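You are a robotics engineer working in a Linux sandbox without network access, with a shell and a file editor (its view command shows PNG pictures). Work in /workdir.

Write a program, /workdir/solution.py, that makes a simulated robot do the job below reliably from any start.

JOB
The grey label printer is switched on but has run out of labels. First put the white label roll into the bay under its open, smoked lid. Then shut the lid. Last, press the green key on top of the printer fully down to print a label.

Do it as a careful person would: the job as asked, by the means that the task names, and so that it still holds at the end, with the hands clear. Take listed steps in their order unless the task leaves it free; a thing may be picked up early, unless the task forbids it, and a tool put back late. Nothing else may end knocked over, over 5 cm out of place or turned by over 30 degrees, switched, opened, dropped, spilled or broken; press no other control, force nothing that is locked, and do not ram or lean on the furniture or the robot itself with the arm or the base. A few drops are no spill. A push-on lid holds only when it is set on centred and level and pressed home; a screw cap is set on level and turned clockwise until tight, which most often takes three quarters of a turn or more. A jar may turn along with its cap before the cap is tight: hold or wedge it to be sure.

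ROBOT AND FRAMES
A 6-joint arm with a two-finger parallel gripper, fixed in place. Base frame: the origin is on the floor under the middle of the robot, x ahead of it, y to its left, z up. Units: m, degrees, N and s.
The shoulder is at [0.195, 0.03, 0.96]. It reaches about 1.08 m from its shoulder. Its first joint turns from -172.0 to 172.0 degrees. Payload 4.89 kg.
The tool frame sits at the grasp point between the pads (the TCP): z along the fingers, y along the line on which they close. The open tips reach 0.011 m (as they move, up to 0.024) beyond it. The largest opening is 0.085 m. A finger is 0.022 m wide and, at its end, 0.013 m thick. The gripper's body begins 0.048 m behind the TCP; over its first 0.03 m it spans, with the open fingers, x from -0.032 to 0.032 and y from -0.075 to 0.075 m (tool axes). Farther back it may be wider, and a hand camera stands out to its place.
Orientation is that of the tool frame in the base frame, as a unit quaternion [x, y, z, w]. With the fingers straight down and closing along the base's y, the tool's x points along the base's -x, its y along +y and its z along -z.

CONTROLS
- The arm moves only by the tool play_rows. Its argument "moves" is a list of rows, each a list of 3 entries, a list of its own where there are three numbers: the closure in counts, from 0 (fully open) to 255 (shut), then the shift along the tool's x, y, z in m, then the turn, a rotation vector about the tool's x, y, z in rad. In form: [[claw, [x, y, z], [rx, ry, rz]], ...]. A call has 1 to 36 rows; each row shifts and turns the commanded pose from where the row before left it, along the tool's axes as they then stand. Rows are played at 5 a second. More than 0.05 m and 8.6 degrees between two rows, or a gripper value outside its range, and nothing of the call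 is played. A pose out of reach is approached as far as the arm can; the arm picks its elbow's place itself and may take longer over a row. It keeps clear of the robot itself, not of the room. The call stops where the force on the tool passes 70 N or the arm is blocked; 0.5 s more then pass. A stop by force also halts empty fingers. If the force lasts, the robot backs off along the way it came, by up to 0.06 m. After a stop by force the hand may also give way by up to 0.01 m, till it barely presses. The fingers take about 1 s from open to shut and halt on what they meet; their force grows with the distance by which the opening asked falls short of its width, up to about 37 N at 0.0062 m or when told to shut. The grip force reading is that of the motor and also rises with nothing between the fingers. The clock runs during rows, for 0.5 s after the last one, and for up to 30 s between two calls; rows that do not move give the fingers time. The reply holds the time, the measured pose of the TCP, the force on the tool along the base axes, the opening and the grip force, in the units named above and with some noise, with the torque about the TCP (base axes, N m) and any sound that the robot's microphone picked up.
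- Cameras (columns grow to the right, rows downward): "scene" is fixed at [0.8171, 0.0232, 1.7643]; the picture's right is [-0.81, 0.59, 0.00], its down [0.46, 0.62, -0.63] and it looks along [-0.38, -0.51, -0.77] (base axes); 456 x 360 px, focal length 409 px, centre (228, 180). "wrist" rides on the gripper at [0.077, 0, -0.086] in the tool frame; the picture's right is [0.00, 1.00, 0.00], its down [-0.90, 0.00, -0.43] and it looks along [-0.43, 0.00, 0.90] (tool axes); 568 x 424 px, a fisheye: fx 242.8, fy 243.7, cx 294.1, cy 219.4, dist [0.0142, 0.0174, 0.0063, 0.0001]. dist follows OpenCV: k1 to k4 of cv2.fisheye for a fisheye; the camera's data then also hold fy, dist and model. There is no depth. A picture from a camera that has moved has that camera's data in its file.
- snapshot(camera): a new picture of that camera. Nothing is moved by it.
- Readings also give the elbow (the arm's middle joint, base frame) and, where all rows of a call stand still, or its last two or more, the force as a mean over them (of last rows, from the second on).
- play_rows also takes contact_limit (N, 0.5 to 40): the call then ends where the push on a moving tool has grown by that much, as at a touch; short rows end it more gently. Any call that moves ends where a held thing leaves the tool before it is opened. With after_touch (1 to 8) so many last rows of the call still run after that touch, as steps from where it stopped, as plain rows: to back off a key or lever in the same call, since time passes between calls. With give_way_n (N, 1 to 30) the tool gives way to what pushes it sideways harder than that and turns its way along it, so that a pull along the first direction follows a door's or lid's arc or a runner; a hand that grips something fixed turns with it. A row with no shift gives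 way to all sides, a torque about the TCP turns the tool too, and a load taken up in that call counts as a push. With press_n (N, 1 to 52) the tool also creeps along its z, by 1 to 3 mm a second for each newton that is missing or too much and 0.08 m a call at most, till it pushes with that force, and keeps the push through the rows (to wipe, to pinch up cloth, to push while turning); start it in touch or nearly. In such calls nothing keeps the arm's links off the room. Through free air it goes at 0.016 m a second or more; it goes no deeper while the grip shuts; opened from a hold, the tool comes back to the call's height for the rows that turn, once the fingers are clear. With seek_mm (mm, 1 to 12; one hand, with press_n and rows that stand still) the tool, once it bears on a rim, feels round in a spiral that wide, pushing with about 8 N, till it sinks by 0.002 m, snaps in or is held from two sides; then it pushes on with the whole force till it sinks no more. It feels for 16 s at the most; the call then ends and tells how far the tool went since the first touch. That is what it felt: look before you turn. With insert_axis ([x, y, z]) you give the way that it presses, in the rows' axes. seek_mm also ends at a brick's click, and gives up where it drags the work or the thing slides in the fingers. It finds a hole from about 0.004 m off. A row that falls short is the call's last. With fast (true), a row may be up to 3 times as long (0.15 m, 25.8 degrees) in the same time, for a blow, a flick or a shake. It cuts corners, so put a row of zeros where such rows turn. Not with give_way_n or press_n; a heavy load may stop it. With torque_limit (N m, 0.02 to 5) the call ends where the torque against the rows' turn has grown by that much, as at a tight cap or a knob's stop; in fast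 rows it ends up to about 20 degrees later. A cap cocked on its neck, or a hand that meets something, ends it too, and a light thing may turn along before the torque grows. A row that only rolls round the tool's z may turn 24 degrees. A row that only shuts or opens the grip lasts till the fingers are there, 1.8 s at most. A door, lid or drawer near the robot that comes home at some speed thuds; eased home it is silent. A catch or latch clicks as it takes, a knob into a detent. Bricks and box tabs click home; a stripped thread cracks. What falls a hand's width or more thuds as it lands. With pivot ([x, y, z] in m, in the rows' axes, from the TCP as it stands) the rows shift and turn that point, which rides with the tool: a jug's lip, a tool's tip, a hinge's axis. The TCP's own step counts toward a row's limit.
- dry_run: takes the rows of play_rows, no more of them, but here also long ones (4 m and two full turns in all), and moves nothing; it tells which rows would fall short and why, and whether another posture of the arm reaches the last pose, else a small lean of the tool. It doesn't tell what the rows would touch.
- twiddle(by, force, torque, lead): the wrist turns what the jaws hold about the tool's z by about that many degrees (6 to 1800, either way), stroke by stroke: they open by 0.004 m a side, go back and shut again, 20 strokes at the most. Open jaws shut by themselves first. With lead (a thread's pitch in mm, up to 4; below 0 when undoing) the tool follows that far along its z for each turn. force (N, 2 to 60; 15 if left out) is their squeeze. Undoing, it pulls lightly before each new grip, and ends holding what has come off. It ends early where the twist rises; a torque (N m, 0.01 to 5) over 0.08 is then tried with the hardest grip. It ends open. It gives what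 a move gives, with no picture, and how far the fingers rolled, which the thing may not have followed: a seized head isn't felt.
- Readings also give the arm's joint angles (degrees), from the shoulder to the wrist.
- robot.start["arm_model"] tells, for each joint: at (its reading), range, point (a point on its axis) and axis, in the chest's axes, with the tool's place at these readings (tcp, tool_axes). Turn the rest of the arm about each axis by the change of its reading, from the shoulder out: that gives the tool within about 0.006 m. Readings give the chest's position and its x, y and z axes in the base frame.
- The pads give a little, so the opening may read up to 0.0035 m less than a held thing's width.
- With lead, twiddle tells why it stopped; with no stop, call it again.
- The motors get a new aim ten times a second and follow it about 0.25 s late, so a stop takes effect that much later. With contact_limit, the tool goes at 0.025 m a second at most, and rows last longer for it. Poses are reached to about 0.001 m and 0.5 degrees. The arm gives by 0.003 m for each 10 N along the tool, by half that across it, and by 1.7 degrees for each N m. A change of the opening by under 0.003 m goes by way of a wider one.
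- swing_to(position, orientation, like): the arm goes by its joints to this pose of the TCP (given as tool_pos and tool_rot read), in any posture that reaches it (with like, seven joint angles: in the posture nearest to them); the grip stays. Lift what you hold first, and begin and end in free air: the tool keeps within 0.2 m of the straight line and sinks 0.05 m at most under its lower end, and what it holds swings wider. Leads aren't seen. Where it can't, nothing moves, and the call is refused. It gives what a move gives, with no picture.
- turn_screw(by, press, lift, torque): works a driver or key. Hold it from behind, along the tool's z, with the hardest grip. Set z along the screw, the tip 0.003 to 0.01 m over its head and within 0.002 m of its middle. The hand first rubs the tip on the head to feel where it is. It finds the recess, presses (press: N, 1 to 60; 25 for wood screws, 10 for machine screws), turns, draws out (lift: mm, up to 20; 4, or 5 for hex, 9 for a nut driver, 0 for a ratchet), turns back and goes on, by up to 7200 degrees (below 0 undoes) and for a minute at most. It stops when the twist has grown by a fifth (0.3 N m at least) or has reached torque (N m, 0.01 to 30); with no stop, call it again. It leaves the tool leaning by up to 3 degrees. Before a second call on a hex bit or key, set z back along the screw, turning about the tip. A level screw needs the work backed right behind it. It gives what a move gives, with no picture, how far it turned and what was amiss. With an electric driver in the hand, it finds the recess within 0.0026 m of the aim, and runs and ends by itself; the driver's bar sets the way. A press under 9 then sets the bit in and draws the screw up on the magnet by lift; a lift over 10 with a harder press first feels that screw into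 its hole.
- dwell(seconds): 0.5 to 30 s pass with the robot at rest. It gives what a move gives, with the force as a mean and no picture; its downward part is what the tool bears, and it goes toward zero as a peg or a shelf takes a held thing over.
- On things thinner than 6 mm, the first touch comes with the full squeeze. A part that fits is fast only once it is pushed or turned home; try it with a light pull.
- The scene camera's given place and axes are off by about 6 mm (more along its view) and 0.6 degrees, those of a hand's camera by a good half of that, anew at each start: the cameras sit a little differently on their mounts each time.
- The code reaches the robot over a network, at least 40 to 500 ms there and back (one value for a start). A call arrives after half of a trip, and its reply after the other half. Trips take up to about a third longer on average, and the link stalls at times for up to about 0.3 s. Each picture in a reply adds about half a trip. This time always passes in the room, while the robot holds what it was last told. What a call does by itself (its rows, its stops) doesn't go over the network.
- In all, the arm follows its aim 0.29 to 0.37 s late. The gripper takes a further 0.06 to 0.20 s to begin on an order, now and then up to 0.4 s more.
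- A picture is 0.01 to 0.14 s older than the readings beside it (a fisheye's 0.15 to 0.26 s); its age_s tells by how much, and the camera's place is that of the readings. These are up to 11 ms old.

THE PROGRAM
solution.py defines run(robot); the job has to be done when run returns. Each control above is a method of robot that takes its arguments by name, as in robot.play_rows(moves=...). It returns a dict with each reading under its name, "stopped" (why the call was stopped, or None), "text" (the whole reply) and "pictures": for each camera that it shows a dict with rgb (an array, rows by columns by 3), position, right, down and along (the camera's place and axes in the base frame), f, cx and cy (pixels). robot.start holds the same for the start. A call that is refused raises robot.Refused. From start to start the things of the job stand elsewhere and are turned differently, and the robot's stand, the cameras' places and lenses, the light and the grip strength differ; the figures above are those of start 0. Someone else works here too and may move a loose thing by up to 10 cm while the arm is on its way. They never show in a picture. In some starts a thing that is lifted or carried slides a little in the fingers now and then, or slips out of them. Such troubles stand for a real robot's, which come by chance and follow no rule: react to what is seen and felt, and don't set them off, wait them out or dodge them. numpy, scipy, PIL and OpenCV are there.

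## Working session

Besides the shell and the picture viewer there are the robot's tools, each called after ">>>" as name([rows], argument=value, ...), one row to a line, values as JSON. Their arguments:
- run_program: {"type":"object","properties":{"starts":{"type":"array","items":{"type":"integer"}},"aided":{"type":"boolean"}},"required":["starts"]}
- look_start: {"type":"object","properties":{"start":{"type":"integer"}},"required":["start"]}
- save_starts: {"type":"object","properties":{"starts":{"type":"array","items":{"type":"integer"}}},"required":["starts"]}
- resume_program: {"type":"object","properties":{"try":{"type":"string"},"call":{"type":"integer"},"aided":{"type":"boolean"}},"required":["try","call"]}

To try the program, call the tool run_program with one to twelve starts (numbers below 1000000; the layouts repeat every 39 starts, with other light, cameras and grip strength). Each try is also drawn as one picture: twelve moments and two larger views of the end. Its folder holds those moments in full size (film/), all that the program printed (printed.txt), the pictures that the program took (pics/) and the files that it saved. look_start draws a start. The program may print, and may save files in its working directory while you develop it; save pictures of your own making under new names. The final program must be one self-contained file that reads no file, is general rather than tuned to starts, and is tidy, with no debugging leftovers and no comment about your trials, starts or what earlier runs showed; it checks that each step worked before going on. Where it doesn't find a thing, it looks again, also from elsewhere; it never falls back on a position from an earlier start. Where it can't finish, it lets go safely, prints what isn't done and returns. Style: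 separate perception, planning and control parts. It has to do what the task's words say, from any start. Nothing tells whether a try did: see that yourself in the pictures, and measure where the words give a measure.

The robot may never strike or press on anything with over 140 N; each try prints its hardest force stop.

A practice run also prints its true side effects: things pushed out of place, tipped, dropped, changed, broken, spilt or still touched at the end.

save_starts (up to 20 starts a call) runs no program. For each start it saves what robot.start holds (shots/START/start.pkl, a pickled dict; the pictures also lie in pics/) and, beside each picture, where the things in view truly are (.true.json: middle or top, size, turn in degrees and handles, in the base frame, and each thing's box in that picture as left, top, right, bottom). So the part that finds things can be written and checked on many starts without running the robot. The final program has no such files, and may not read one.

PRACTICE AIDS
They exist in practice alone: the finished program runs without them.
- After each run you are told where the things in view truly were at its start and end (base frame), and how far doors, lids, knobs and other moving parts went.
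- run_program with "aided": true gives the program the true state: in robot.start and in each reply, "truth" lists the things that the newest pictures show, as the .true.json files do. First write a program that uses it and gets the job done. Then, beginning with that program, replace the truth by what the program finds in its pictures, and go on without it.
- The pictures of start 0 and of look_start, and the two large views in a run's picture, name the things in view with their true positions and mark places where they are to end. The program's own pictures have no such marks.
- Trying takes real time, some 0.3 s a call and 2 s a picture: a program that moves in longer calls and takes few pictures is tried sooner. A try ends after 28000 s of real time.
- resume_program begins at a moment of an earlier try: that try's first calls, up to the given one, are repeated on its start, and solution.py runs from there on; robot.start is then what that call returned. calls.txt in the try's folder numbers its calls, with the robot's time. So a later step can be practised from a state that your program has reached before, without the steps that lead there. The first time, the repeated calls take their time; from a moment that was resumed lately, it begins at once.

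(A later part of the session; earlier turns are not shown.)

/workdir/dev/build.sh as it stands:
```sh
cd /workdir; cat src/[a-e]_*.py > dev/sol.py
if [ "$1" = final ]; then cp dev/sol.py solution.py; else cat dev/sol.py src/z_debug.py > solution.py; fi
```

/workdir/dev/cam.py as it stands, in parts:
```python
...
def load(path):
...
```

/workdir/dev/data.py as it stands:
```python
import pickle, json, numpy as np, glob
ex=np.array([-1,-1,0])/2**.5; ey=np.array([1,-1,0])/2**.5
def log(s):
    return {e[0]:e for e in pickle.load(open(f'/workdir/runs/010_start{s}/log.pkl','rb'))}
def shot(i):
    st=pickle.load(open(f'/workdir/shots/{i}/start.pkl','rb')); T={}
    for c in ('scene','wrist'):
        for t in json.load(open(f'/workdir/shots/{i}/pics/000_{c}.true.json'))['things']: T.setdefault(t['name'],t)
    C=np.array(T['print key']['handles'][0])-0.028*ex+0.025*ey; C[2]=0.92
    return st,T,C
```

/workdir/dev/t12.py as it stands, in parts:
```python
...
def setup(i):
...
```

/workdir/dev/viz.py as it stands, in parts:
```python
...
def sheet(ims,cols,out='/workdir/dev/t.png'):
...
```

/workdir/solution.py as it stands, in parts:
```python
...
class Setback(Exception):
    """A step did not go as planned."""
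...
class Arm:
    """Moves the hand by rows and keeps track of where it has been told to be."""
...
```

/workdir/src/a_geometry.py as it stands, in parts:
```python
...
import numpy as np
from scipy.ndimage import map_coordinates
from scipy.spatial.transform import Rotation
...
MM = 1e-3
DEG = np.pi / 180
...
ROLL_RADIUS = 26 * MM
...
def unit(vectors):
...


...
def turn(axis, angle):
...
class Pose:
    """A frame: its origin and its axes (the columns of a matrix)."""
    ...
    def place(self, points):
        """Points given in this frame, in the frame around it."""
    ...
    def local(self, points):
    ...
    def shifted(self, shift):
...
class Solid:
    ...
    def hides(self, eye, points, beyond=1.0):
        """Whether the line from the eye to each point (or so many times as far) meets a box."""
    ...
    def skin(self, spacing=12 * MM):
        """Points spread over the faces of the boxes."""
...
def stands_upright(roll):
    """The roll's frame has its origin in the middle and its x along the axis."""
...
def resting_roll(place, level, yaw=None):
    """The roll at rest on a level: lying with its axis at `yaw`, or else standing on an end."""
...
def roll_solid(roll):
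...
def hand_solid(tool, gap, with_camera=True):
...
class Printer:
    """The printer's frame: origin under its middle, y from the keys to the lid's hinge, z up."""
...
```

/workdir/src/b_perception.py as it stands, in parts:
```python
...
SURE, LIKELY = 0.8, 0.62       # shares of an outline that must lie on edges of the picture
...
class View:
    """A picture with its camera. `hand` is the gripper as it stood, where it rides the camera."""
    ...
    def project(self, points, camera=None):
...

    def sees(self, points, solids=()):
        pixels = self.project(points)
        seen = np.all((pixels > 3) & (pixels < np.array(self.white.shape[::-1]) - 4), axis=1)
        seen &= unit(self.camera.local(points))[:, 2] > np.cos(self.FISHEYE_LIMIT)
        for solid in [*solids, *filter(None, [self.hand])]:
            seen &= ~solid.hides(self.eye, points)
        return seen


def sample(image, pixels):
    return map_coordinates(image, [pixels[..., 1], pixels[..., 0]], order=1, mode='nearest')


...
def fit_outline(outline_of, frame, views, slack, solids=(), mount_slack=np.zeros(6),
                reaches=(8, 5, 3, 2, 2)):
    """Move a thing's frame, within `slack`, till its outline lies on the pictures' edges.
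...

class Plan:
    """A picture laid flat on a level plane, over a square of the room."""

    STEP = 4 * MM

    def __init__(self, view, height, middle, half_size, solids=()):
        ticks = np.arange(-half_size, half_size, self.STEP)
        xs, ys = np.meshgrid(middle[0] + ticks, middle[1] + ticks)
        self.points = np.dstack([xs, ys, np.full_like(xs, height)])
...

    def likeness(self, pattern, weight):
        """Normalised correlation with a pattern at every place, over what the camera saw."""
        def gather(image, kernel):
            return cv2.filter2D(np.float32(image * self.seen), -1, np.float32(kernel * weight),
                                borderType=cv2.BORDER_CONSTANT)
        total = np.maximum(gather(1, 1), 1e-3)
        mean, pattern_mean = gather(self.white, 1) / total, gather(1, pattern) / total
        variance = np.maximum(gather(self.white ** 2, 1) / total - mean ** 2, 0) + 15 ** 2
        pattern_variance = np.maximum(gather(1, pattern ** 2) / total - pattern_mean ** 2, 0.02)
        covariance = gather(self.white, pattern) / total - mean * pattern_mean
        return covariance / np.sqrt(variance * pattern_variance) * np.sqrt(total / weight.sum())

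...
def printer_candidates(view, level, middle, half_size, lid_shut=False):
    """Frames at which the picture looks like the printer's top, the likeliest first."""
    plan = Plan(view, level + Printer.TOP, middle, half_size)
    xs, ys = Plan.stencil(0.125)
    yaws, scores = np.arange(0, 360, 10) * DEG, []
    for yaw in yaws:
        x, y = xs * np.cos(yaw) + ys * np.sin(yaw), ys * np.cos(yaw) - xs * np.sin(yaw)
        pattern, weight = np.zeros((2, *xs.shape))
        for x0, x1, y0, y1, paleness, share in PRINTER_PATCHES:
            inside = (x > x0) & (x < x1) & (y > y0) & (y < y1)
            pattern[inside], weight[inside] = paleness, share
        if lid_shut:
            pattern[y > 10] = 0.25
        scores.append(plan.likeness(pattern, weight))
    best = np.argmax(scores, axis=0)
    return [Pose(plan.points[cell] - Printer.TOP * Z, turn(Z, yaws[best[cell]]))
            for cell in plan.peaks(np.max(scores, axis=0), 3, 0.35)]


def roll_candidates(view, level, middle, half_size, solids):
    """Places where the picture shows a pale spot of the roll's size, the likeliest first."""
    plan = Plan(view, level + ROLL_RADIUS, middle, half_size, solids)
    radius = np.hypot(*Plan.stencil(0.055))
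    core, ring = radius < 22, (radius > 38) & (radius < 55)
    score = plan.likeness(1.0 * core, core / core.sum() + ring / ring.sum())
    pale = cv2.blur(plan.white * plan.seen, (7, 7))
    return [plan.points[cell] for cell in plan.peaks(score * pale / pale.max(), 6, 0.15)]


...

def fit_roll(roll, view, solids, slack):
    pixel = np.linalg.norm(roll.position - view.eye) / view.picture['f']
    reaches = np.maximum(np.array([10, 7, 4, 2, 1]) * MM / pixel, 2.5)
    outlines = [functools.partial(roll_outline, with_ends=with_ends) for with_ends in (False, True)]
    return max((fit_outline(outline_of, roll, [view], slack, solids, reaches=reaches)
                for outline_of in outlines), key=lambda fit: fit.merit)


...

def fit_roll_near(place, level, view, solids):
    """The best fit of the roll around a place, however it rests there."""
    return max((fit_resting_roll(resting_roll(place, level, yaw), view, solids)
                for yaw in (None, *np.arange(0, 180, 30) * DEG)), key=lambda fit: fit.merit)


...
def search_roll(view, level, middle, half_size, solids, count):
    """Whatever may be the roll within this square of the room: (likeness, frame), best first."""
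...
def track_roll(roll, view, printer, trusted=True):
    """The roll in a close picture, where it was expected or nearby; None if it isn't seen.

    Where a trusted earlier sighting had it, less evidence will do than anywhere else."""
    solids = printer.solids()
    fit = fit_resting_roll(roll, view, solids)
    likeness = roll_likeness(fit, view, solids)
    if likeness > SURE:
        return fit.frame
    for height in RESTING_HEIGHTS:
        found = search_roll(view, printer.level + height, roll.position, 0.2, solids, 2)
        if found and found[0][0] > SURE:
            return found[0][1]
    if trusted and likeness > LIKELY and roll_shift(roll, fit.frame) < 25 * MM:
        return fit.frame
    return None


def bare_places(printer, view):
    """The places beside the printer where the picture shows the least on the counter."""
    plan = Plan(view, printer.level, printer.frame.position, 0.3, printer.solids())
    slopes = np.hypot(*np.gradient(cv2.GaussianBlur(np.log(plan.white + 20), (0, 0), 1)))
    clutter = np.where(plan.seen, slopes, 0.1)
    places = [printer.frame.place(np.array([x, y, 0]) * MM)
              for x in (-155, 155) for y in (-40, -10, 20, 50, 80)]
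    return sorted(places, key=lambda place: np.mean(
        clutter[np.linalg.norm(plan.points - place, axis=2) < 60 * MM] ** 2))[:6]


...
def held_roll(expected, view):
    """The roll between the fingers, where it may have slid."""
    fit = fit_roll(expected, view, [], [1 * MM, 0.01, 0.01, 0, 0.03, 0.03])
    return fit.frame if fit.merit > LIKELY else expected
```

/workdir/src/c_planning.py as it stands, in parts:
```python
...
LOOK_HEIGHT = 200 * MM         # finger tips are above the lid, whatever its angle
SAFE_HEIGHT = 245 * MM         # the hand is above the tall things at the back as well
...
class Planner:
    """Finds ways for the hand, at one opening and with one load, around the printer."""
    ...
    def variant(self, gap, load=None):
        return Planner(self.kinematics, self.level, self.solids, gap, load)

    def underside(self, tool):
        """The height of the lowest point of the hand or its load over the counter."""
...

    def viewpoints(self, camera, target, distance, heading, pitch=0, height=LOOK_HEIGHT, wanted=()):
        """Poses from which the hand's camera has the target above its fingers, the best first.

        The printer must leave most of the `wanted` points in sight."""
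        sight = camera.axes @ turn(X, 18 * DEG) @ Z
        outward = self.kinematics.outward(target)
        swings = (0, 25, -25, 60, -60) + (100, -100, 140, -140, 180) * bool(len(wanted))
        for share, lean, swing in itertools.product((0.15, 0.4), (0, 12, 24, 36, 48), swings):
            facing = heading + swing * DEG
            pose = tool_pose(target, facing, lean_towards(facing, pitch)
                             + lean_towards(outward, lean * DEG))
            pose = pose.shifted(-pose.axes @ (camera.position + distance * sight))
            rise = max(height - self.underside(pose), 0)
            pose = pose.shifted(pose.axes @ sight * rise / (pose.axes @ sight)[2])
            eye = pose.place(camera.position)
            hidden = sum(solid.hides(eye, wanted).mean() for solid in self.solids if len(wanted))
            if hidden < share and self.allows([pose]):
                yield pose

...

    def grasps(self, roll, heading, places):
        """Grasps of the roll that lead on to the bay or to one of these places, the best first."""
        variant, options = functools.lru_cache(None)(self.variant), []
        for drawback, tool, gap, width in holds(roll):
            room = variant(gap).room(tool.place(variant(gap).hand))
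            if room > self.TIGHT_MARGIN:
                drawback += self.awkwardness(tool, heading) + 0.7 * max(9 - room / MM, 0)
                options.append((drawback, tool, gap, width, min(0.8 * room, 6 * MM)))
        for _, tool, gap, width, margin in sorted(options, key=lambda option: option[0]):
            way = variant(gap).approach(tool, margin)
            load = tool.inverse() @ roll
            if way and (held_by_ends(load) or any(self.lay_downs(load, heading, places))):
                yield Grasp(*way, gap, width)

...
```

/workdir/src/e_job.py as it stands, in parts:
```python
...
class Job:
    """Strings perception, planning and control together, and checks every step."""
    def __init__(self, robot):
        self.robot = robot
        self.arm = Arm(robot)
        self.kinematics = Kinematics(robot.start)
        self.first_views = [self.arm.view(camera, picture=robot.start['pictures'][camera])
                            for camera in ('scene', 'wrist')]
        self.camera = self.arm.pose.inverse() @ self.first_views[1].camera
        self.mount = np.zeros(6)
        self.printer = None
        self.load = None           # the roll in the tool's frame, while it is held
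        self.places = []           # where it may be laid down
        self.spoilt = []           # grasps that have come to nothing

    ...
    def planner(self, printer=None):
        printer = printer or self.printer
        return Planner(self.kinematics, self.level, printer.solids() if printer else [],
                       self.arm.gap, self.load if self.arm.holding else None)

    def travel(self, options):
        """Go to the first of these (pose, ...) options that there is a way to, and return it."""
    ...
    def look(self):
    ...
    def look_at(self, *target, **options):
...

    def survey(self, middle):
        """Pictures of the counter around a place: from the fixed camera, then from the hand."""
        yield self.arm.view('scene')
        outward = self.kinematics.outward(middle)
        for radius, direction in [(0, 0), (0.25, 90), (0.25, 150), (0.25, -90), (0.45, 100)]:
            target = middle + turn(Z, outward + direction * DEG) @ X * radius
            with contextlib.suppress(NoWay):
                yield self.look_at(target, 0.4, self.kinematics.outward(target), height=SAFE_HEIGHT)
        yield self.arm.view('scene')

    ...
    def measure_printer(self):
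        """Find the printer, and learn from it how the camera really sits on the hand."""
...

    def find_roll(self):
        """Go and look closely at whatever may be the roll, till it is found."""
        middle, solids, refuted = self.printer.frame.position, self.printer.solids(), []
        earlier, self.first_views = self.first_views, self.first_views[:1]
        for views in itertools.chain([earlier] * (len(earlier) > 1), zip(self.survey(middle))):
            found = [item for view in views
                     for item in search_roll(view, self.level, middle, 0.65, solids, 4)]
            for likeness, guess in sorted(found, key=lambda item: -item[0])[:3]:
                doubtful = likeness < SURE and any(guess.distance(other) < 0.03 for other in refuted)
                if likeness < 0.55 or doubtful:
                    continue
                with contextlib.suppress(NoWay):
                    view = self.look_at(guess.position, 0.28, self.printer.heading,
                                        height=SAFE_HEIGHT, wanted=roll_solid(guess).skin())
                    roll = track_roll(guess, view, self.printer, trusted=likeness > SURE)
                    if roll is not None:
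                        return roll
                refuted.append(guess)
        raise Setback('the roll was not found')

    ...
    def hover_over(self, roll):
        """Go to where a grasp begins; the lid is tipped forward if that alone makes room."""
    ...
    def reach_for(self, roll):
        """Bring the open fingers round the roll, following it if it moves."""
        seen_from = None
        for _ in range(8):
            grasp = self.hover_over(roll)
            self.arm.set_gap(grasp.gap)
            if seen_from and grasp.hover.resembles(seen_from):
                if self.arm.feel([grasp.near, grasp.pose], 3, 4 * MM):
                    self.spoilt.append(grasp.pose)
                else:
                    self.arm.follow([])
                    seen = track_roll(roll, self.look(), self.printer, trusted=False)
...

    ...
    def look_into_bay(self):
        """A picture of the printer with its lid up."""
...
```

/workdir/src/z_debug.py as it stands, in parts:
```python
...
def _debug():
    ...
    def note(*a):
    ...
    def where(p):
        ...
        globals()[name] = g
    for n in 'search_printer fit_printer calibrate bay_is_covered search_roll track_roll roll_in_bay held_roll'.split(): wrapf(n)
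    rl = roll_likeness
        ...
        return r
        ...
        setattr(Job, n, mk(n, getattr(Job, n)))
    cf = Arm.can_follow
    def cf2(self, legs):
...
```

View /workdir/dev/t.png

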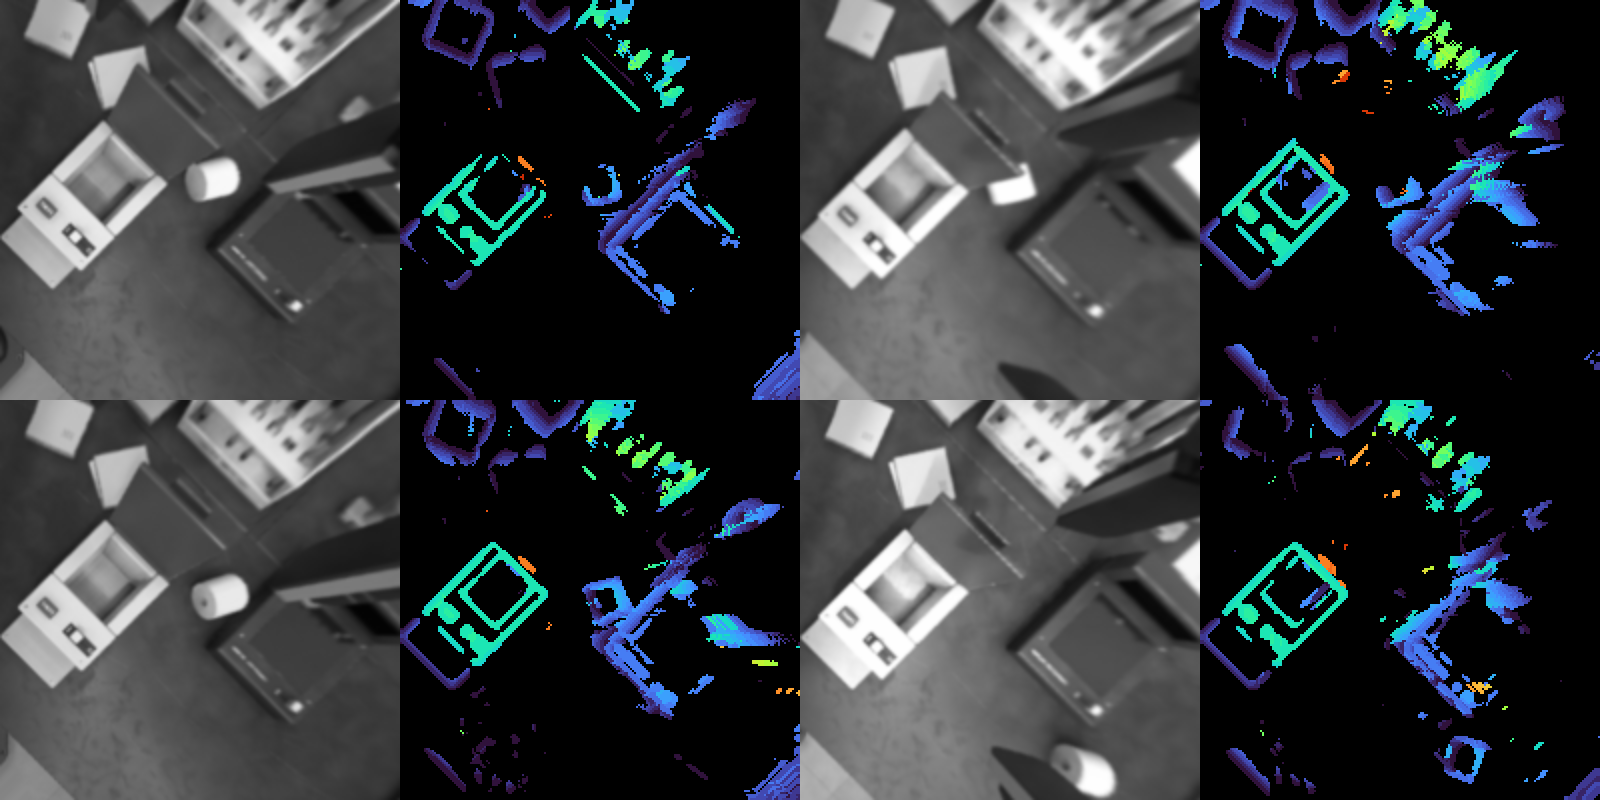

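```bash
cd /workdir; python3 - <<'E'
p='src/a_geometry.py'; s=open(p).read()
s=s.replace("from scipy.ndimage import map_coordinates","from scipy import ndimage")
open(p,'w').write(s)

p='src/b_perception.py'; s=open(p).read()
s=s.replace("    return map_coordinates(image, [pixels[..., 1], pixels[..., 0]], order=1, mode='nearest')","    return ndimage.map_coordinates(image, [pixels[..., 1], pixels[..., 0]], order=1, mode='nearest')")
old=s[s.index("def fit_roll("):s.index("def fit_roll_near")]
new='''def fit_roll(roll, views, solids, slack):
    pixel = np.linalg.norm(roll.position - views[0].eye) / views[0].picture['f']
    reaches = np.maximum(np.array([10, 7, 4, 2, 1]) * MM / pixel, 2.5)
    outlines = [functools.partial(roll_outline, with_ends=with_ends) for with_ends in (False, True)]
    return max((fit_outline(outline_of, roll, views, slack, solids, reaches=reaches)
                for outline_of in outlines), key=lambda fit: fit.merit)


def fit_resting_roll(roll, views, solids, rise=1.5 * MM, tilt=0):
    if stands_upright(roll):
        return fit_roll(roll, views, solids, [rise, 0.02, 0.02, 0, tilt, tilt])
    return fit_roll(roll, views, solids, [0.02, 0.02, rise, 0, tilt, 0.5])


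'''
s=s.replace(old,new)
s=s.replace("fit_resting_roll(resting_roll(place, level, yaw), view, solids)","fit_resting_roll(resting_roll(place, level, yaw), [view], solids)")
s=s.replace("fit = fit_resting_roll(roll, view, solids)","fit = fit_resting_roll(roll, [view], solids)")
s=s.replace("fit = fit_roll(expected, view, [],","fit = fit_roll(expected, [view], [],")
s=s.replace('''def bare_places(''','''def confirm_roll(roll, views, printer):
    """The roll as several views place it; None if they disagree, or show a flat thing."""
    fit = fit_resting_roll(roll, views, printer.solids(), rise=0.02, tilt=0.03)
    return fit.frame if fit.merit > LIKELY and fit.frame.position[2] > printer.level + 0.018 else None


class Relief:
    """Whatever stands on the counter around a place, other than the known things.

    Several views are laid flat at one height after another; an edge lies where they agree."""

    HALF_SIZE, RISE = 0.26, 8 * MM

    def __init__(self, views, level, middle, known):
        heights = np.arange(0, 0.29, self.RISE)
        scores = np.array([self.agreement([Plan(view, level + height, middle, self.HALF_SIZE)
                                           for view in views]) for height in heights[:-8]])
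        points = Plan(views[0], level, middle, self.HALF_SIZE).points
        self.corner = points[0, 0].copy()
        tops = heights[scores.argmax(0)]
        points[..., 2] += tops
        found = (scores.max(0) > 0.6) & (tops > 2.5 * self.RISE)
        for solid in known:
            found[found] = solid.distance(points[found]) > 14 * MM
        labels = ndimage.label(found)[0]
        found &= np.bincount(labels.ravel())[labels] >= 8
        free = heights[:, None, None] > np.where(found, tops, -1)
        self.field = np.ones(free.shape) if free.all() else ndimage.distance_transform_edt(
            free, (self.RISE, Plan.STEP, Plan.STEP))

    @staticmethod
    def agreement(plans):
        """How well the edges of these plans coincide at each place, from -1 to 1."""
        def around(image):
            return cv2.GaussianBlur(image, (0, 0), 1.3)
        edges = [plan.edges() for plan in plans]
        edges = np.array([edge / np.sqrt(around((edge ** 2).sum(2)) + 0.025 ** 2)[..., None]
                          for edge in edges])
        count = sum(plan.seen for plan in plans)
        products = (edges.sum(0) ** 2).sum(2) - (edges ** 2).sum((0, 3))
        return around(products) / np.maximum(count * (count - 1), 6)

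    def distance(self, points):
        cells = (points - self.corner) / [Plan.STEP, Plan.STEP, self.RISE]
        return ndimage.map_coordinates(self.field, cells.T[::-1], order=1, cval=1.0)


def bare_places(''')
s=s.replace('''    slopes = np.hypot(*np.gradient(cv2.GaussianBlur(np.log(plan.white + 20), (0, 0), 1)))
    clutter = np.where(plan.seen, slopes, 0.1)
''','''    clutter = np.where(plan.seen, (plan.edges() ** 2).sum(2), 0.01)
''').replace("clutter[np.linalg.norm(plan.points - place, axis=2) < 60 * MM] ** 2))[:6]","clutter[np.linalg.norm(plan.points - place, axis=2) < 60 * MM]))[:6]")
s=s.replace('''    def likeness(self, pattern''','''    def edges(self):
        """The slope of the relative paleness along both axes."""
        return np.dstack(np.gradient(np.log(self.white + 20))) * self.seen[..., None]

    def likeness(self, pattern''')
# cheap visibility: a mask in the picture
old=s[s.index("    def sees(self"):s.index("def sample(")]
new='''    def open_pixels(self):
        """Where the picture shows the room, and not the lens's dark border or the hand."""
        rings = np.meshgrid(np.arange(0, self.FISHEYE_LIMIT, 0.8 * DEG), np.arange(0, 360, 0.8) * DEG)
        tilt, spin = (angles.ravel() for angles in rings)
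        rays = np.column_stack([np.sin(tilt) * np.cos(spin), np.sin(tilt) * np.sin(spin), np.cos(tilt)])
        return rays

    def sees(self, points, solids=()):
        pixels = self.project(points)
        seen = np.all((pixels > 3) & (pixels < np.array(self.white.shape[::-1]) - 4), axis=1)
        seen &= unit(self.camera.local(points))[:, 2] > np.cos(self.FISHEYE_LIMIT)
        for solid in [*solids, *filter(None, [self.hand])]:
            seen &= ~solid.hides(self.eye, points)
        return seen


'''
open(p,'w').write(s)

p='src/c_planning.py'; s=open(p).read()
s=s.replace('''pitch=0, height=LOOK_HEIGHT, wanted=()):''','''pitch=0, height=LOOK_HEIGHT,
                   screens=()):''').replace("The printer must leave most of the `wanted` points in sight.","The `screens` must leave most of a roll at the target in sight.")
s=s.replace("(100, -100, 140, -140, 180) * bool(len(wanted))","(100, -100, 140, -140, 180) * bool(screens)\n        wanted = roll_solid(Pose(target)).skin()")
s=s.replace("for solid in self.solids if len(wanted))","for solid in screens)")
open(p,'w').write(s)

p='src/e_job.py'; s=open(p).read()
s=s.replace('''        self.load = None           # the roll in the tool's frame, while it is held
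''','''        self.clutter = []          # what else stands around the roll
        self.roll = None           # where the roll was last known to be
        self.load = None           # the roll in the tool's frame, while it is held
''')
s=s.replace('''        return Planner(self.kinematics, self.level, printer.solids() if printer else [],
                       self.arm.gap, self.load if self.arm.holding else None)''','''        return Planner(self.kinematics, self.level,
                       printer.solids() + self.clutter if printer else [],
                       self.arm.gap, self.load if self.arm.holding else None)''')
s=s.replace('''    def survey(self''','''    def look_around(self):
        """Pictures from three more places around the present one."""
        here = self.arm.aim
        outward = turn(Z, self.kinematics.outward(here.position))
        for shift in [(-20, 90, 0), (-100, 0, 40), (-20, -90, 0)]:
            with contextlib.suppress(NoWay):
                self.travel([[here.shifted(outward @ shift * MM)]])
                yield self.look()

    def survey(self''')
old=s[s.index("    def find_roll("):s.index("    def grasps(")]
new='''    def guesses(self):
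        """Where the roll may be: where it last was, then whatever looks like it in a picture."""
        middle, solids = self.printer.frame.position, self.printer.solids()
        earlier, self.first_views = self.first_views, self.first_views[:1]
        if self.roll is not None:
            yield self.roll
        for views in itertools.chain([earlier] * (len(earlier) > 1), zip(self.survey(middle))):
            found = [item for view in views
                     for item in search_roll(view, self.level, middle, 0.65, solids, 4)]
            found.sort(key=lambda item: -item[0])
            yield from (guess for likeness, guess in found[:3] if likeness > LIKELY)

    def find_roll(self):
        """Look closely at each guess till the roll is found; map what stands around it."""
        self.clutter, refuted = [], []
        for guess in self.guesses():
            if any(guess.distance(other) < 30 * MM for other in refuted):
                continue
            refuted.append(guess)
            with contextlib.suppress(NoWay):
                views = [self.look_at(guess.position, 0.28, self.printer.heading,
                                      height=SAFE_HEIGHT, screens=self.printer.solids())]
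                roll = track_roll(guess, views[0], self.printer)
                if roll is not None:
                    views += self.look_around()
                    roll = confirm_roll(roll, views, self.printer)
                if roll is not None:
                    known = [*self.printer.solids(), roll_solid(roll)]
                    self.clutter = [Relief(views, self.level, roll.position, known)]
                    return roll
        raise Setback('the roll was not found')

'''
s=s.replace(old,new)
s=s.replace('''        for _ in range(8):
            grasp = self.hover_over(roll)
''','''        for _ in range(8):
            self.roll = roll
            grasp = self.hover_over(roll)
''')
open(p,'w').write(s)
p='src/z_debug.py'; s=open(p).read()
s=s.replace("track_roll roll_in_bay","track_roll confirm_roll roll_in_bay")
s=s.replace('''    cf = Arm.can_follow''','''    ri = Relief.__init__
    def ri2(self, *a):
        t = time.process_time(); ri(self, *a); J['n'] = J.get('n', 0) + 1; note(f'relief ({time.process_time()-t:.1f}s)')
        if 'DUMP' in globals(): pickle.dump(([(v.picture, v.camera.position, v.camera.axes, v.hand.frame.position, v.hand.frame.axes) for v in a[0]], a[1], a[2], [(k.frame.position, k.frame.axes) for k in a[3]]), open(f"relief{J['n']}.pkl", 'wb'))
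    Relief.__init__ = ri2
    cf = Arm.can_follow''')
open(p,'w').write(s)
E
sh dev/build.sh; cat >> solution.py <<'E'
DUMP=1
def run(robot):
    job = Job(robot); job.measure_printer(); job.look_into_bay(); roll = job.find_roll(); P = job.printer
    for xy in [(-140, 262), (-20, 170), (-240, 70), (330, 190)]:
        g = resting_roll(P.frame.place([xy[0]*MM, xy[1]*MM, 0]), job.level, 0)
        job.clutter = []
        views = [job.look_at(g.position, 0.28, P.heading, height=SAFE_HEIGHT, screens=P.solids()), *job.look_around()]
        Relief(views, job.level, g.position, [*P.solids(), roll_solid(roll)])
E
```

```text
(no output)
```

>>> run_program(starts=[19,68])

```text
start 19: the program ran to its end; ended at 195 s after 80 calls; force stops 0; side effects: none; picture: runs/015_start19/film.png
truly, at the start (base frame, m): label roll middle [0.604, -0.602, 0.945], turned -13.0 degrees; label printer lid middle [0.488, -0.629, 1.048], turned to 95.0 degrees (shut 0.0, open 105.0); print key middle [0.376, -0.557, 1.0], slid to -0.0 (shut 0.0, open 0.002)
truly, at the end (base frame, m): label roll middle [0.604, -0.602, 0.945], turned -13.0 degrees; roll bay top [0.449, -0.59, 0.932], turned -135.0 degrees; label printer lid middle [0.488, -0.629, 1.048], turned to 95.0 degrees (shut 0.0, open 105.0); print key middle [0.376, -0.557, 1.0], slid to -0.0 (shut 0.0, open 0.002); small sticky note pack middle [0.239, -0.882, 0.925], turned -130.0 degrees; square sticky note pack middle [0.316, -0.939, 0.925], turned -118.0 degrees; small sticky note pack middle [0.214, -1.002, 0.925], turned -149.0 degrees; square sticky note pack middle [0.39, -0.839, 0.925], turned -156.0 degrees; large sticky note pack middle [0.462, -0.989, 0.925], turned -111.0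 degrees; square sticky note pack middle [0.485, -0.756, 0.925], turned -102.0 degrees; large sticky note pack middle [0.31, -1.143, 0.935], turned -127.0 degrees; pen cap middle [0.603, -0.845, 1.049], turned 100.0 degrees; square sticky note pack middle [0.531, -0.891, 0.925], turned -131.0 degrees; extra large sticky note pack middle [0.298, -1.166, 0.925], turned -118.0 degrees; label printer switch middle [0.41, -0.523, 1.004], slid to 0.012 (shut 0.0, open 0.012); label printer middle [0.414, -0.555, 0.959], turned -135.0 degrees
truly, parts that move: label printer lid turns from 0 (shut) to 105 (open) degrees: 95 at the start, 95 to 95 on the way, 95 at the end; print key slides from 0 (shut) to 2 (open) mm: -0 at the start, -0 to -0 on the way, -0 at the end; label printer switch slides from 0 (shut) to 12 (open) mm: 12 at the start, 12 to 12 on the way, 12 at the end; barcode reader switch slides from 0 (shut) to 12 (open) mm: 0 at the start, 0 to 0 on the way, 0 at the end; kitchen scale tare button slides from 0 (shut) to 2 (open) mm: -0 at the start, -0 to -0 on the way, -0 at the end

start 68: the program ran to its end; ended at 161 s after 80 calls; force stops 0; side effects: none; picture: runs/015_start68/film.png
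truly, at the start (base frame, m): label roll middle [0.672, -0.599, 0.945], turned 73.0 degrees; label printer lid middle [0.559, -0.629, 1.048], turned to 95.0 degrees (shut 0.0, open 105.0); print key middle [0.447, -0.557, 1.0], slid to -0.0 (shut 0.0, open 0.002)
truly, at the end (base frame, m): label roll middle [0.672, -0.599, 0.945], turned 73.0 degrees; roll bay top [0.52, -0.59, 0.932], turned -135.0 degrees; label printer lid middle [0.559, -0.629, 1.048], turned to 95.0 degrees (shut 0.0, open 105.0); print key middle [0.447, -0.557, 1.0], slid to -0.0 (shut 0.0, open 0.002); small sticky note pack middle [0.309, -0.882, 0.925], turned -130.0 degrees; square sticky note pack middle [0.387, -0.939, 0.925], turned -118.0 degrees; small sticky note pack middle [0.284, -1.002, 0.925], turned -149.0 degrees; square sticky note pack middle [0.461, -0.839, 0.925], turned -156.0 degrees; large sticky note pack middle [0.533, -0.989, 0.925], turned -111.0 degrees; square sticky note pack middle [0.556, -0.756, 0.925], turned -102.0 degrees; large sticky note pack middle [0.38, -1.143, 0.935], turned -127.0 degrees; square sticky note pack middle [0.601, -0.891, 0.925], turned -131.0 degrees; label printer switch middle [0.481, -0.523, 1.004], slid to 0.012 (shut 0.0, open 0.012); label printer middle [0.484, -0.555, 0.959], turned -135.0 degrees; extra large sticky note pack middle [0.369, -1.166, 0.925], turned -118.0 degrees; pen cap middle [0.696, -0.868, 1.049], turned 22.0 degrees
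truly, parts that move: label printer lid turns from 0 (shut) to 105 (open) degrees: 95 at the start, 95 to 95 on the way, 95 at the end; print key slides from 0 (shut) to 2 (open) mm: -0 at the start, -0 to -0 on the way, -0 at the end; label printer switch slides from 0 (shut) to 12 (open) mm: 12 at the start, 12 to 12 on the way, 12 at the end; barcode reader switch slides from 0 (shut) to 12 (open) mm: 0 at the start, 0 to 0 on the way, 0 at the end; kitchen scale tare button slides from 0 (shut) to 2 (open) mm: -0 at the start, -0 to -0 on the way, -0 at the end
```

```bash
cd /workdir/dev; grep -h "confirm\|relief" ../runs/015_*/trace.txt | head -4; cat > t15.py <<'E'
from t1 import *
import viz,glob
def loadr(f):
    vs,level,middle,known=pickle.load(open(f,'rb')); V=[]
    for pic,cp,ca,hp,ha in vs:
        v=View(pic,hand_solid(Pose(hp,ha),.085,False)); v.camera=Pose(cp,ca); V.append(v)
    P=Printer(Pose(*known[0])); roll=Pose(*known[2])
    return V,level,middle,P,roll
def draw(R,V,level,middle):
    occ=R.field==0; H=np.where(occ.any(0),(occ.sum(0)-1)*8,0)
    pl=Plan(V[0],level,middle,R.HALF_SIZE); g=np.dstack([np.clip(pl.white*pl.seen,0,255)]*3).astype(np.uint8)
    im=cv2.applyColorMap(np.uint8(H/230*255),cv2.COLORMAP_TURBO)[:,:,::-1]
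    return cv2.resize(np.where(occ.any(0)[...,None],im,g),None,fx=2.4,fy=2.4,interpolation=0)
if __name__=='__main__':
    ims=[]
    for f in sorted(glob.glob('/workdir/runs/015_*/relief*.pkl')):
        V,level,middle,P,roll=loadr(f); t=time.time()
        R=Relief(V,level,middle,[*P.solids(),roll_solid(roll)]); ims.append(draw(R,V,level,middle))
    print(time.time()-t); viz.sheet(ims,5)
E
python3 t15.py
```

```text
confirm_roll -> pose [ 602.8 -601.2  944.3] yaw -13.9 (0.3s)
relief (6.0s)
relief (8.0s)
relief (9.1s)
8.655534505844116
```

View /workdir/dev/t.png

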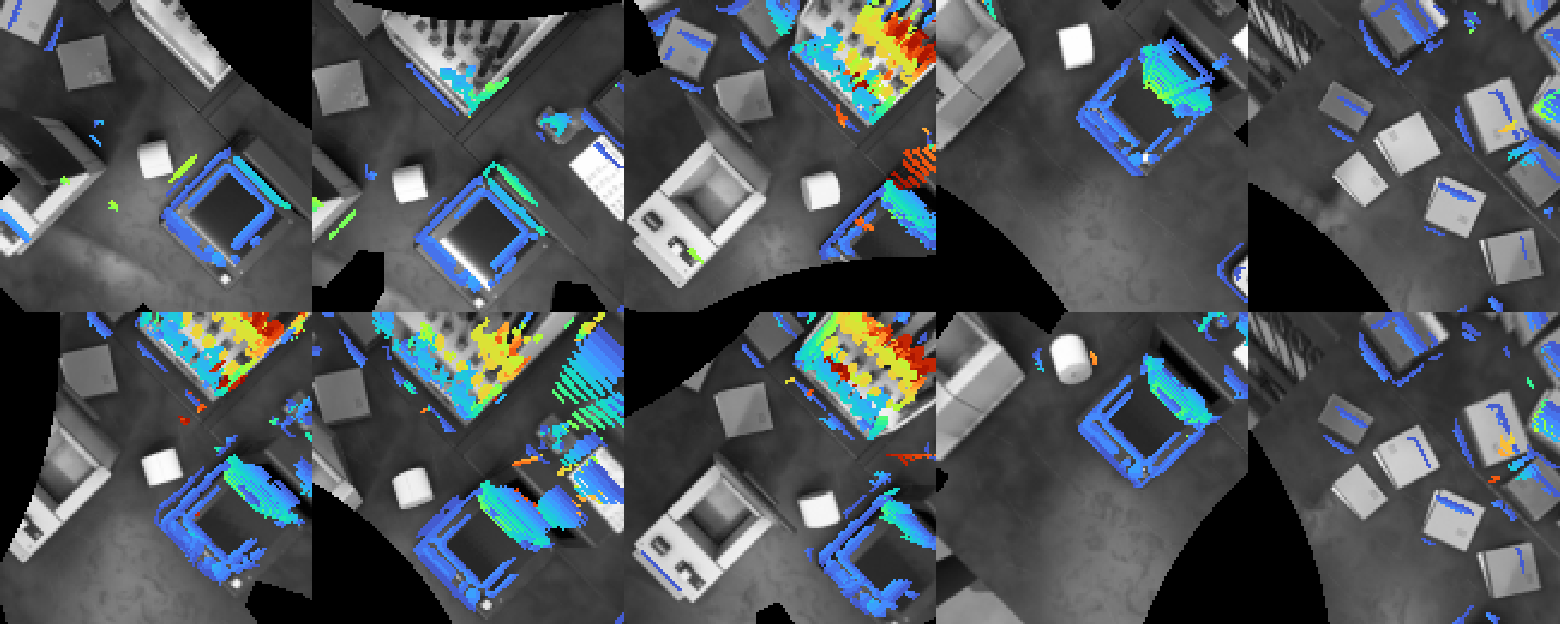

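```bash
cd /workdir; python3 - <<'E'
p='src/b_perception.py'; s=open(p).read()
old=s[s.index("class Plan:"):s.index("    def edges(self)")]
new='''def square(middle, half_size, height):
    """A grid of points on a level plane."""
    ticks = np.arange(-half_size, half_size, Plan.STEP)
    xs, ys = np.meshgrid(middle[0] + ticks, middle[1] + ticks)
    return np.dstack([xs, ys, np.full_like(xs, height)])


class Plan:
    """A picture laid flat on a grid of points."""

    STEP = 4 * MM

    def __init__(self, view, points, solids=()):
        self.points = points
        self.seen = view.sees(points.reshape(-1, 3), solids).reshape(points.shape[:2])
        self.white = sample(view.white, view.project(points))

'''
s=s.replace(old,new)
s=s.replace("Plan(view, level + Printer.TOP, middle, half_size)","Plan(view, square(middle, half_size, level + Printer.TOP))")
s=s.replace("Plan(view, level + ROLL_RADIUS, middle, half_size, solids)","Plan(view, square(middle, half_size, level + ROLL_RADIUS), solids)")
s=s.replace("Plan(view, printer.level, printer.frame.position, 0.3, printer.solids())","Plan(view, square(printer.frame.position, 0.3, printer.level), printer.solids())")
old=s[s.index("class Relief:"):s.index("    @staticmethod\n    def agreement")]
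new='''class Relief:
    """Whatever stands on the counter around a place, other than the known things.

    Along each ray of the first view, an edge lies at the height where all views agree on it."""

    HALF_SIZE, RISE = 0.3, 8 * MM

    def __init__(self, views, level, middle, known):
        ground, eye = square(middle, self.HALF_SIZE, level), views[0].eye
        layers = np.array([ground + (eye - ground) * height / (eye[2] - level)
                           for height in np.arange(0, 0.21, self.RISE)])
        scores = np.array([self.agreement([Plan(view, layer) for view in views]) for layer in layers])
        best = (scores > scores.max(0) - 0.04).argmax(0)
        patches = ndimage.label((scores.max(0) > 0.6) & (best > 2))[0]
        found = (patches > 0) & (np.bincount(patches.ravel())[patches] >= 12)
        tops = layers[(best[found], *np.nonzero(found))]
        for solid in known:
            tops = tops[solid.distance(tops) > 14 * MM]
        self.corner, self.cell = ground[0, 0], np.array([Plan.STEP, Plan.STEP, self.RISE])
        free = np.ones((*ground.shape[:2], 40), bool)
        for x, y, z in np.rint((tops - self.corner) / self.cell).astype(int):
            free[x:x + 1, y:y + 1, :z + 1] = False
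        self.field = ndimage.distance_transform_edt(free, self.cell)

'''
s=s.replace(old,new)
old=s[s.index("        cells = (points - self.corner)"):s.index("def bare_places")]
new='''        cells = (points - self.corner) / self.cell
        return ndimage.map_coordinates(self.field, cells.T, order=1, cval=1.0)


'''
s=s.replace(old,new)
open(p,'w').write(s)
p='src/e_job.py'; s=open(p).read()
s=s.replace("(-100, 0, 40)","(-120, 0, 0)")
open(p,'w').write(s)
p='dev/t15.py'; s=open(p).read()
s=s.replace("occ=R.field==0;","occ=R.field.T==0;").replace("Plan(V[0],level,middle,R.HALF_SIZE)","Plan(V[0],square(middle,R.HALF_SIZE,level))").replace("2.4","2.1")
open(p,'w').write(s)
E
sh dev/build.sh; cd dev; python3 t15.py
```

```text
9.307892322540283
```

View /workdir/dev/t.png

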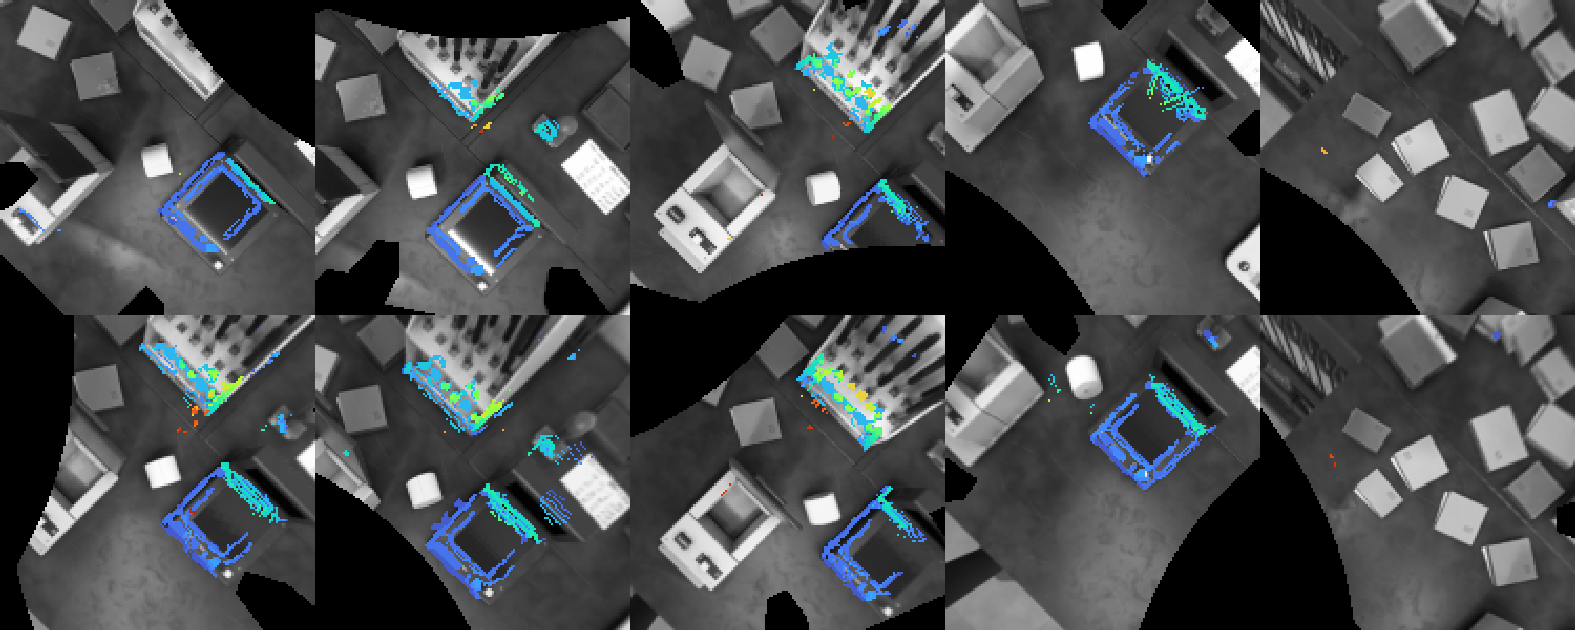

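```bash
cd /workdir; python3 - <<'E'
p='src/b_perception.py'; s=open(p).read()
old=s[s.index("        ground, eye = square(middle"):s.index("    @staticmethod\n    def agreement")]
new='''        ground = square(middle, self.HALF_SIZE, level)
        points = self.edge_points(views, ground)
        for solid in known:
            points = points[solid.distance(points) > 14 * MM]
        self.corner, self.cell = ground[0, 0], np.array([Plan.STEP, Plan.STEP, self.RISE])
        shape = np.array([*ground.shape[:2], 40])
        tops = np.zeros(shape, bool)
        tops[tuple(np.clip(np.rint(self.cells(points)), 0, shape - 1).astype(int).T)] = True
        pieces = ndimage.label(ndimage.binary_dilation(tops))[0] * tops
        tops &= np.bincount(pieces.ravel())[pieces] >= 20
        filled = np.maximum.accumulate(tops[..., ::-1], axis=2)[..., ::-1]
        self.field = (ndimage.distance_transform_edt(~filled, self.cell) if filled.any()
                      else np.ones(shape))

    def edge_points(self, views, ground):
        eye = views[0].eye
        layers = np.array([ground + (eye - ground) * height / (eye[2] - ground[0, 0, 2])
                           for height in np.arange(0, 0.21, self.RISE)])
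        scores = np.array([self.agreement([Plan(view, layer) for view in views])
                           for layer in layers])
        lowest = (scores > scores.max(0) - 0.04).argmax(0)
        found = (scores.max(0) > 0.6) & (lowest > 2)
        return layers[(lowest[found], *np.nonzero(found))]

'''
s=s.replace(old,new)
old=s[s.index("    def distance(self, points):\n        cells"):s.index("def bare_places")]
new='''    def cells(self, points):
        return (points - self.corner) / self.cell

    def distance(self, points):
        return ndimage.map_coordinates(self.field, self.cells(points).T, order=1, cval=1.0)


'''
s=s.replace(old,new)
open(p,'w').write(s)
E
sh dev/build.sh; cd dev; cat > t16.py <<'E'
from t15 import *
from t12 import setup,where
ims=[]
for f in sorted(glob.glob('/workdir/runs/015_*/relief*.pkl')):
    V,level,middle,P,roll=loadr(f); n=int(f[-5]); lay=19 if 'start19' in f else 29
    if n==5:
        for lk,g in search_roll(V[0],level,middle,.2,P.solids(),5):
            fit=fit_resting_roll(g,V,P.solids(),rise=.02,tilt=.03); print('pad %.2f -> %.2f z%.0f'%(lk,fit.merit,(fit.frame.position[2]-level)*1e3),end='; ')
        print()
    else:
        fit=fit_resting_roll(roll,V,P.solids(),rise=.02,tilt=.03); print('roll %.2f z%.1f'%(fit.merit,(fit.frame.position[2]-level)*1e3))
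    R=Relief(V,level,middle,[*P.solids(),roll_solid(roll)]); ims.append(draw(R,V,level,middle))
    if n in (1,2):
        st,T,_,K,cam=setup(lay); pl=Planner(K,level,P.solids()+[R],.085); places=[P.frame.place([x,y,0]) for x in (-.155,.155) for y in (-.04,.02,.05)]
        for r in [roll] if n==1 else [resting_roll(middle,level,(y-135)*DEG) for y in (0,45,108,135)]:
            t=time.time(); g=next(pl.grasps(r,P.heading,places),None); print('  ',lay,g and (where(P,g.pose),round(g.gap*1e3),round(g.width*1e3)),'%.0fs'%(time.time()-t))
viz.sheet(ims,5)
E
python3 t16.py
```

```text
roll 0.96 z24.4
   19 ('[-109  163   50] h121 l18', 63, 43) 2s
roll 0.98 z25.3
   19 None 13s
   19 ('[-132  254   51] h-135 l24', 63, 43) 2s
   19 None 14s
   19 None 6s
roll 1.00 z25.2
roll 1.00 z26.4
pad 0.76 -> 0.47 z28; pad 0.63 -> 0.54 z-5; pad 0.41 -> 0.54 z27; pad 0.38 -> 0.39 z6; pad 0.28 -> 0.62 z27; 
roll 0.93 z26.3
   29 ('[-100  164   53] h-152 l0', 63, 43) 2s
roll 1.00 z25.6
   29 None 17s
   29 ('[-138  260   54] h-135 l24', 53, 43) 3s
   29 None 18s
   29 None 8s
roll 0.98 z25.5
roll 0.99 z26.3
pad 0.64 -> 0.54 z28; pad 0.51 -> 0.54 z-3; pad 0.38 -> 0.42 z11; pad 0.27 -> 0.63 z21; pad 0.16 -> 0.49 z21; 
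```

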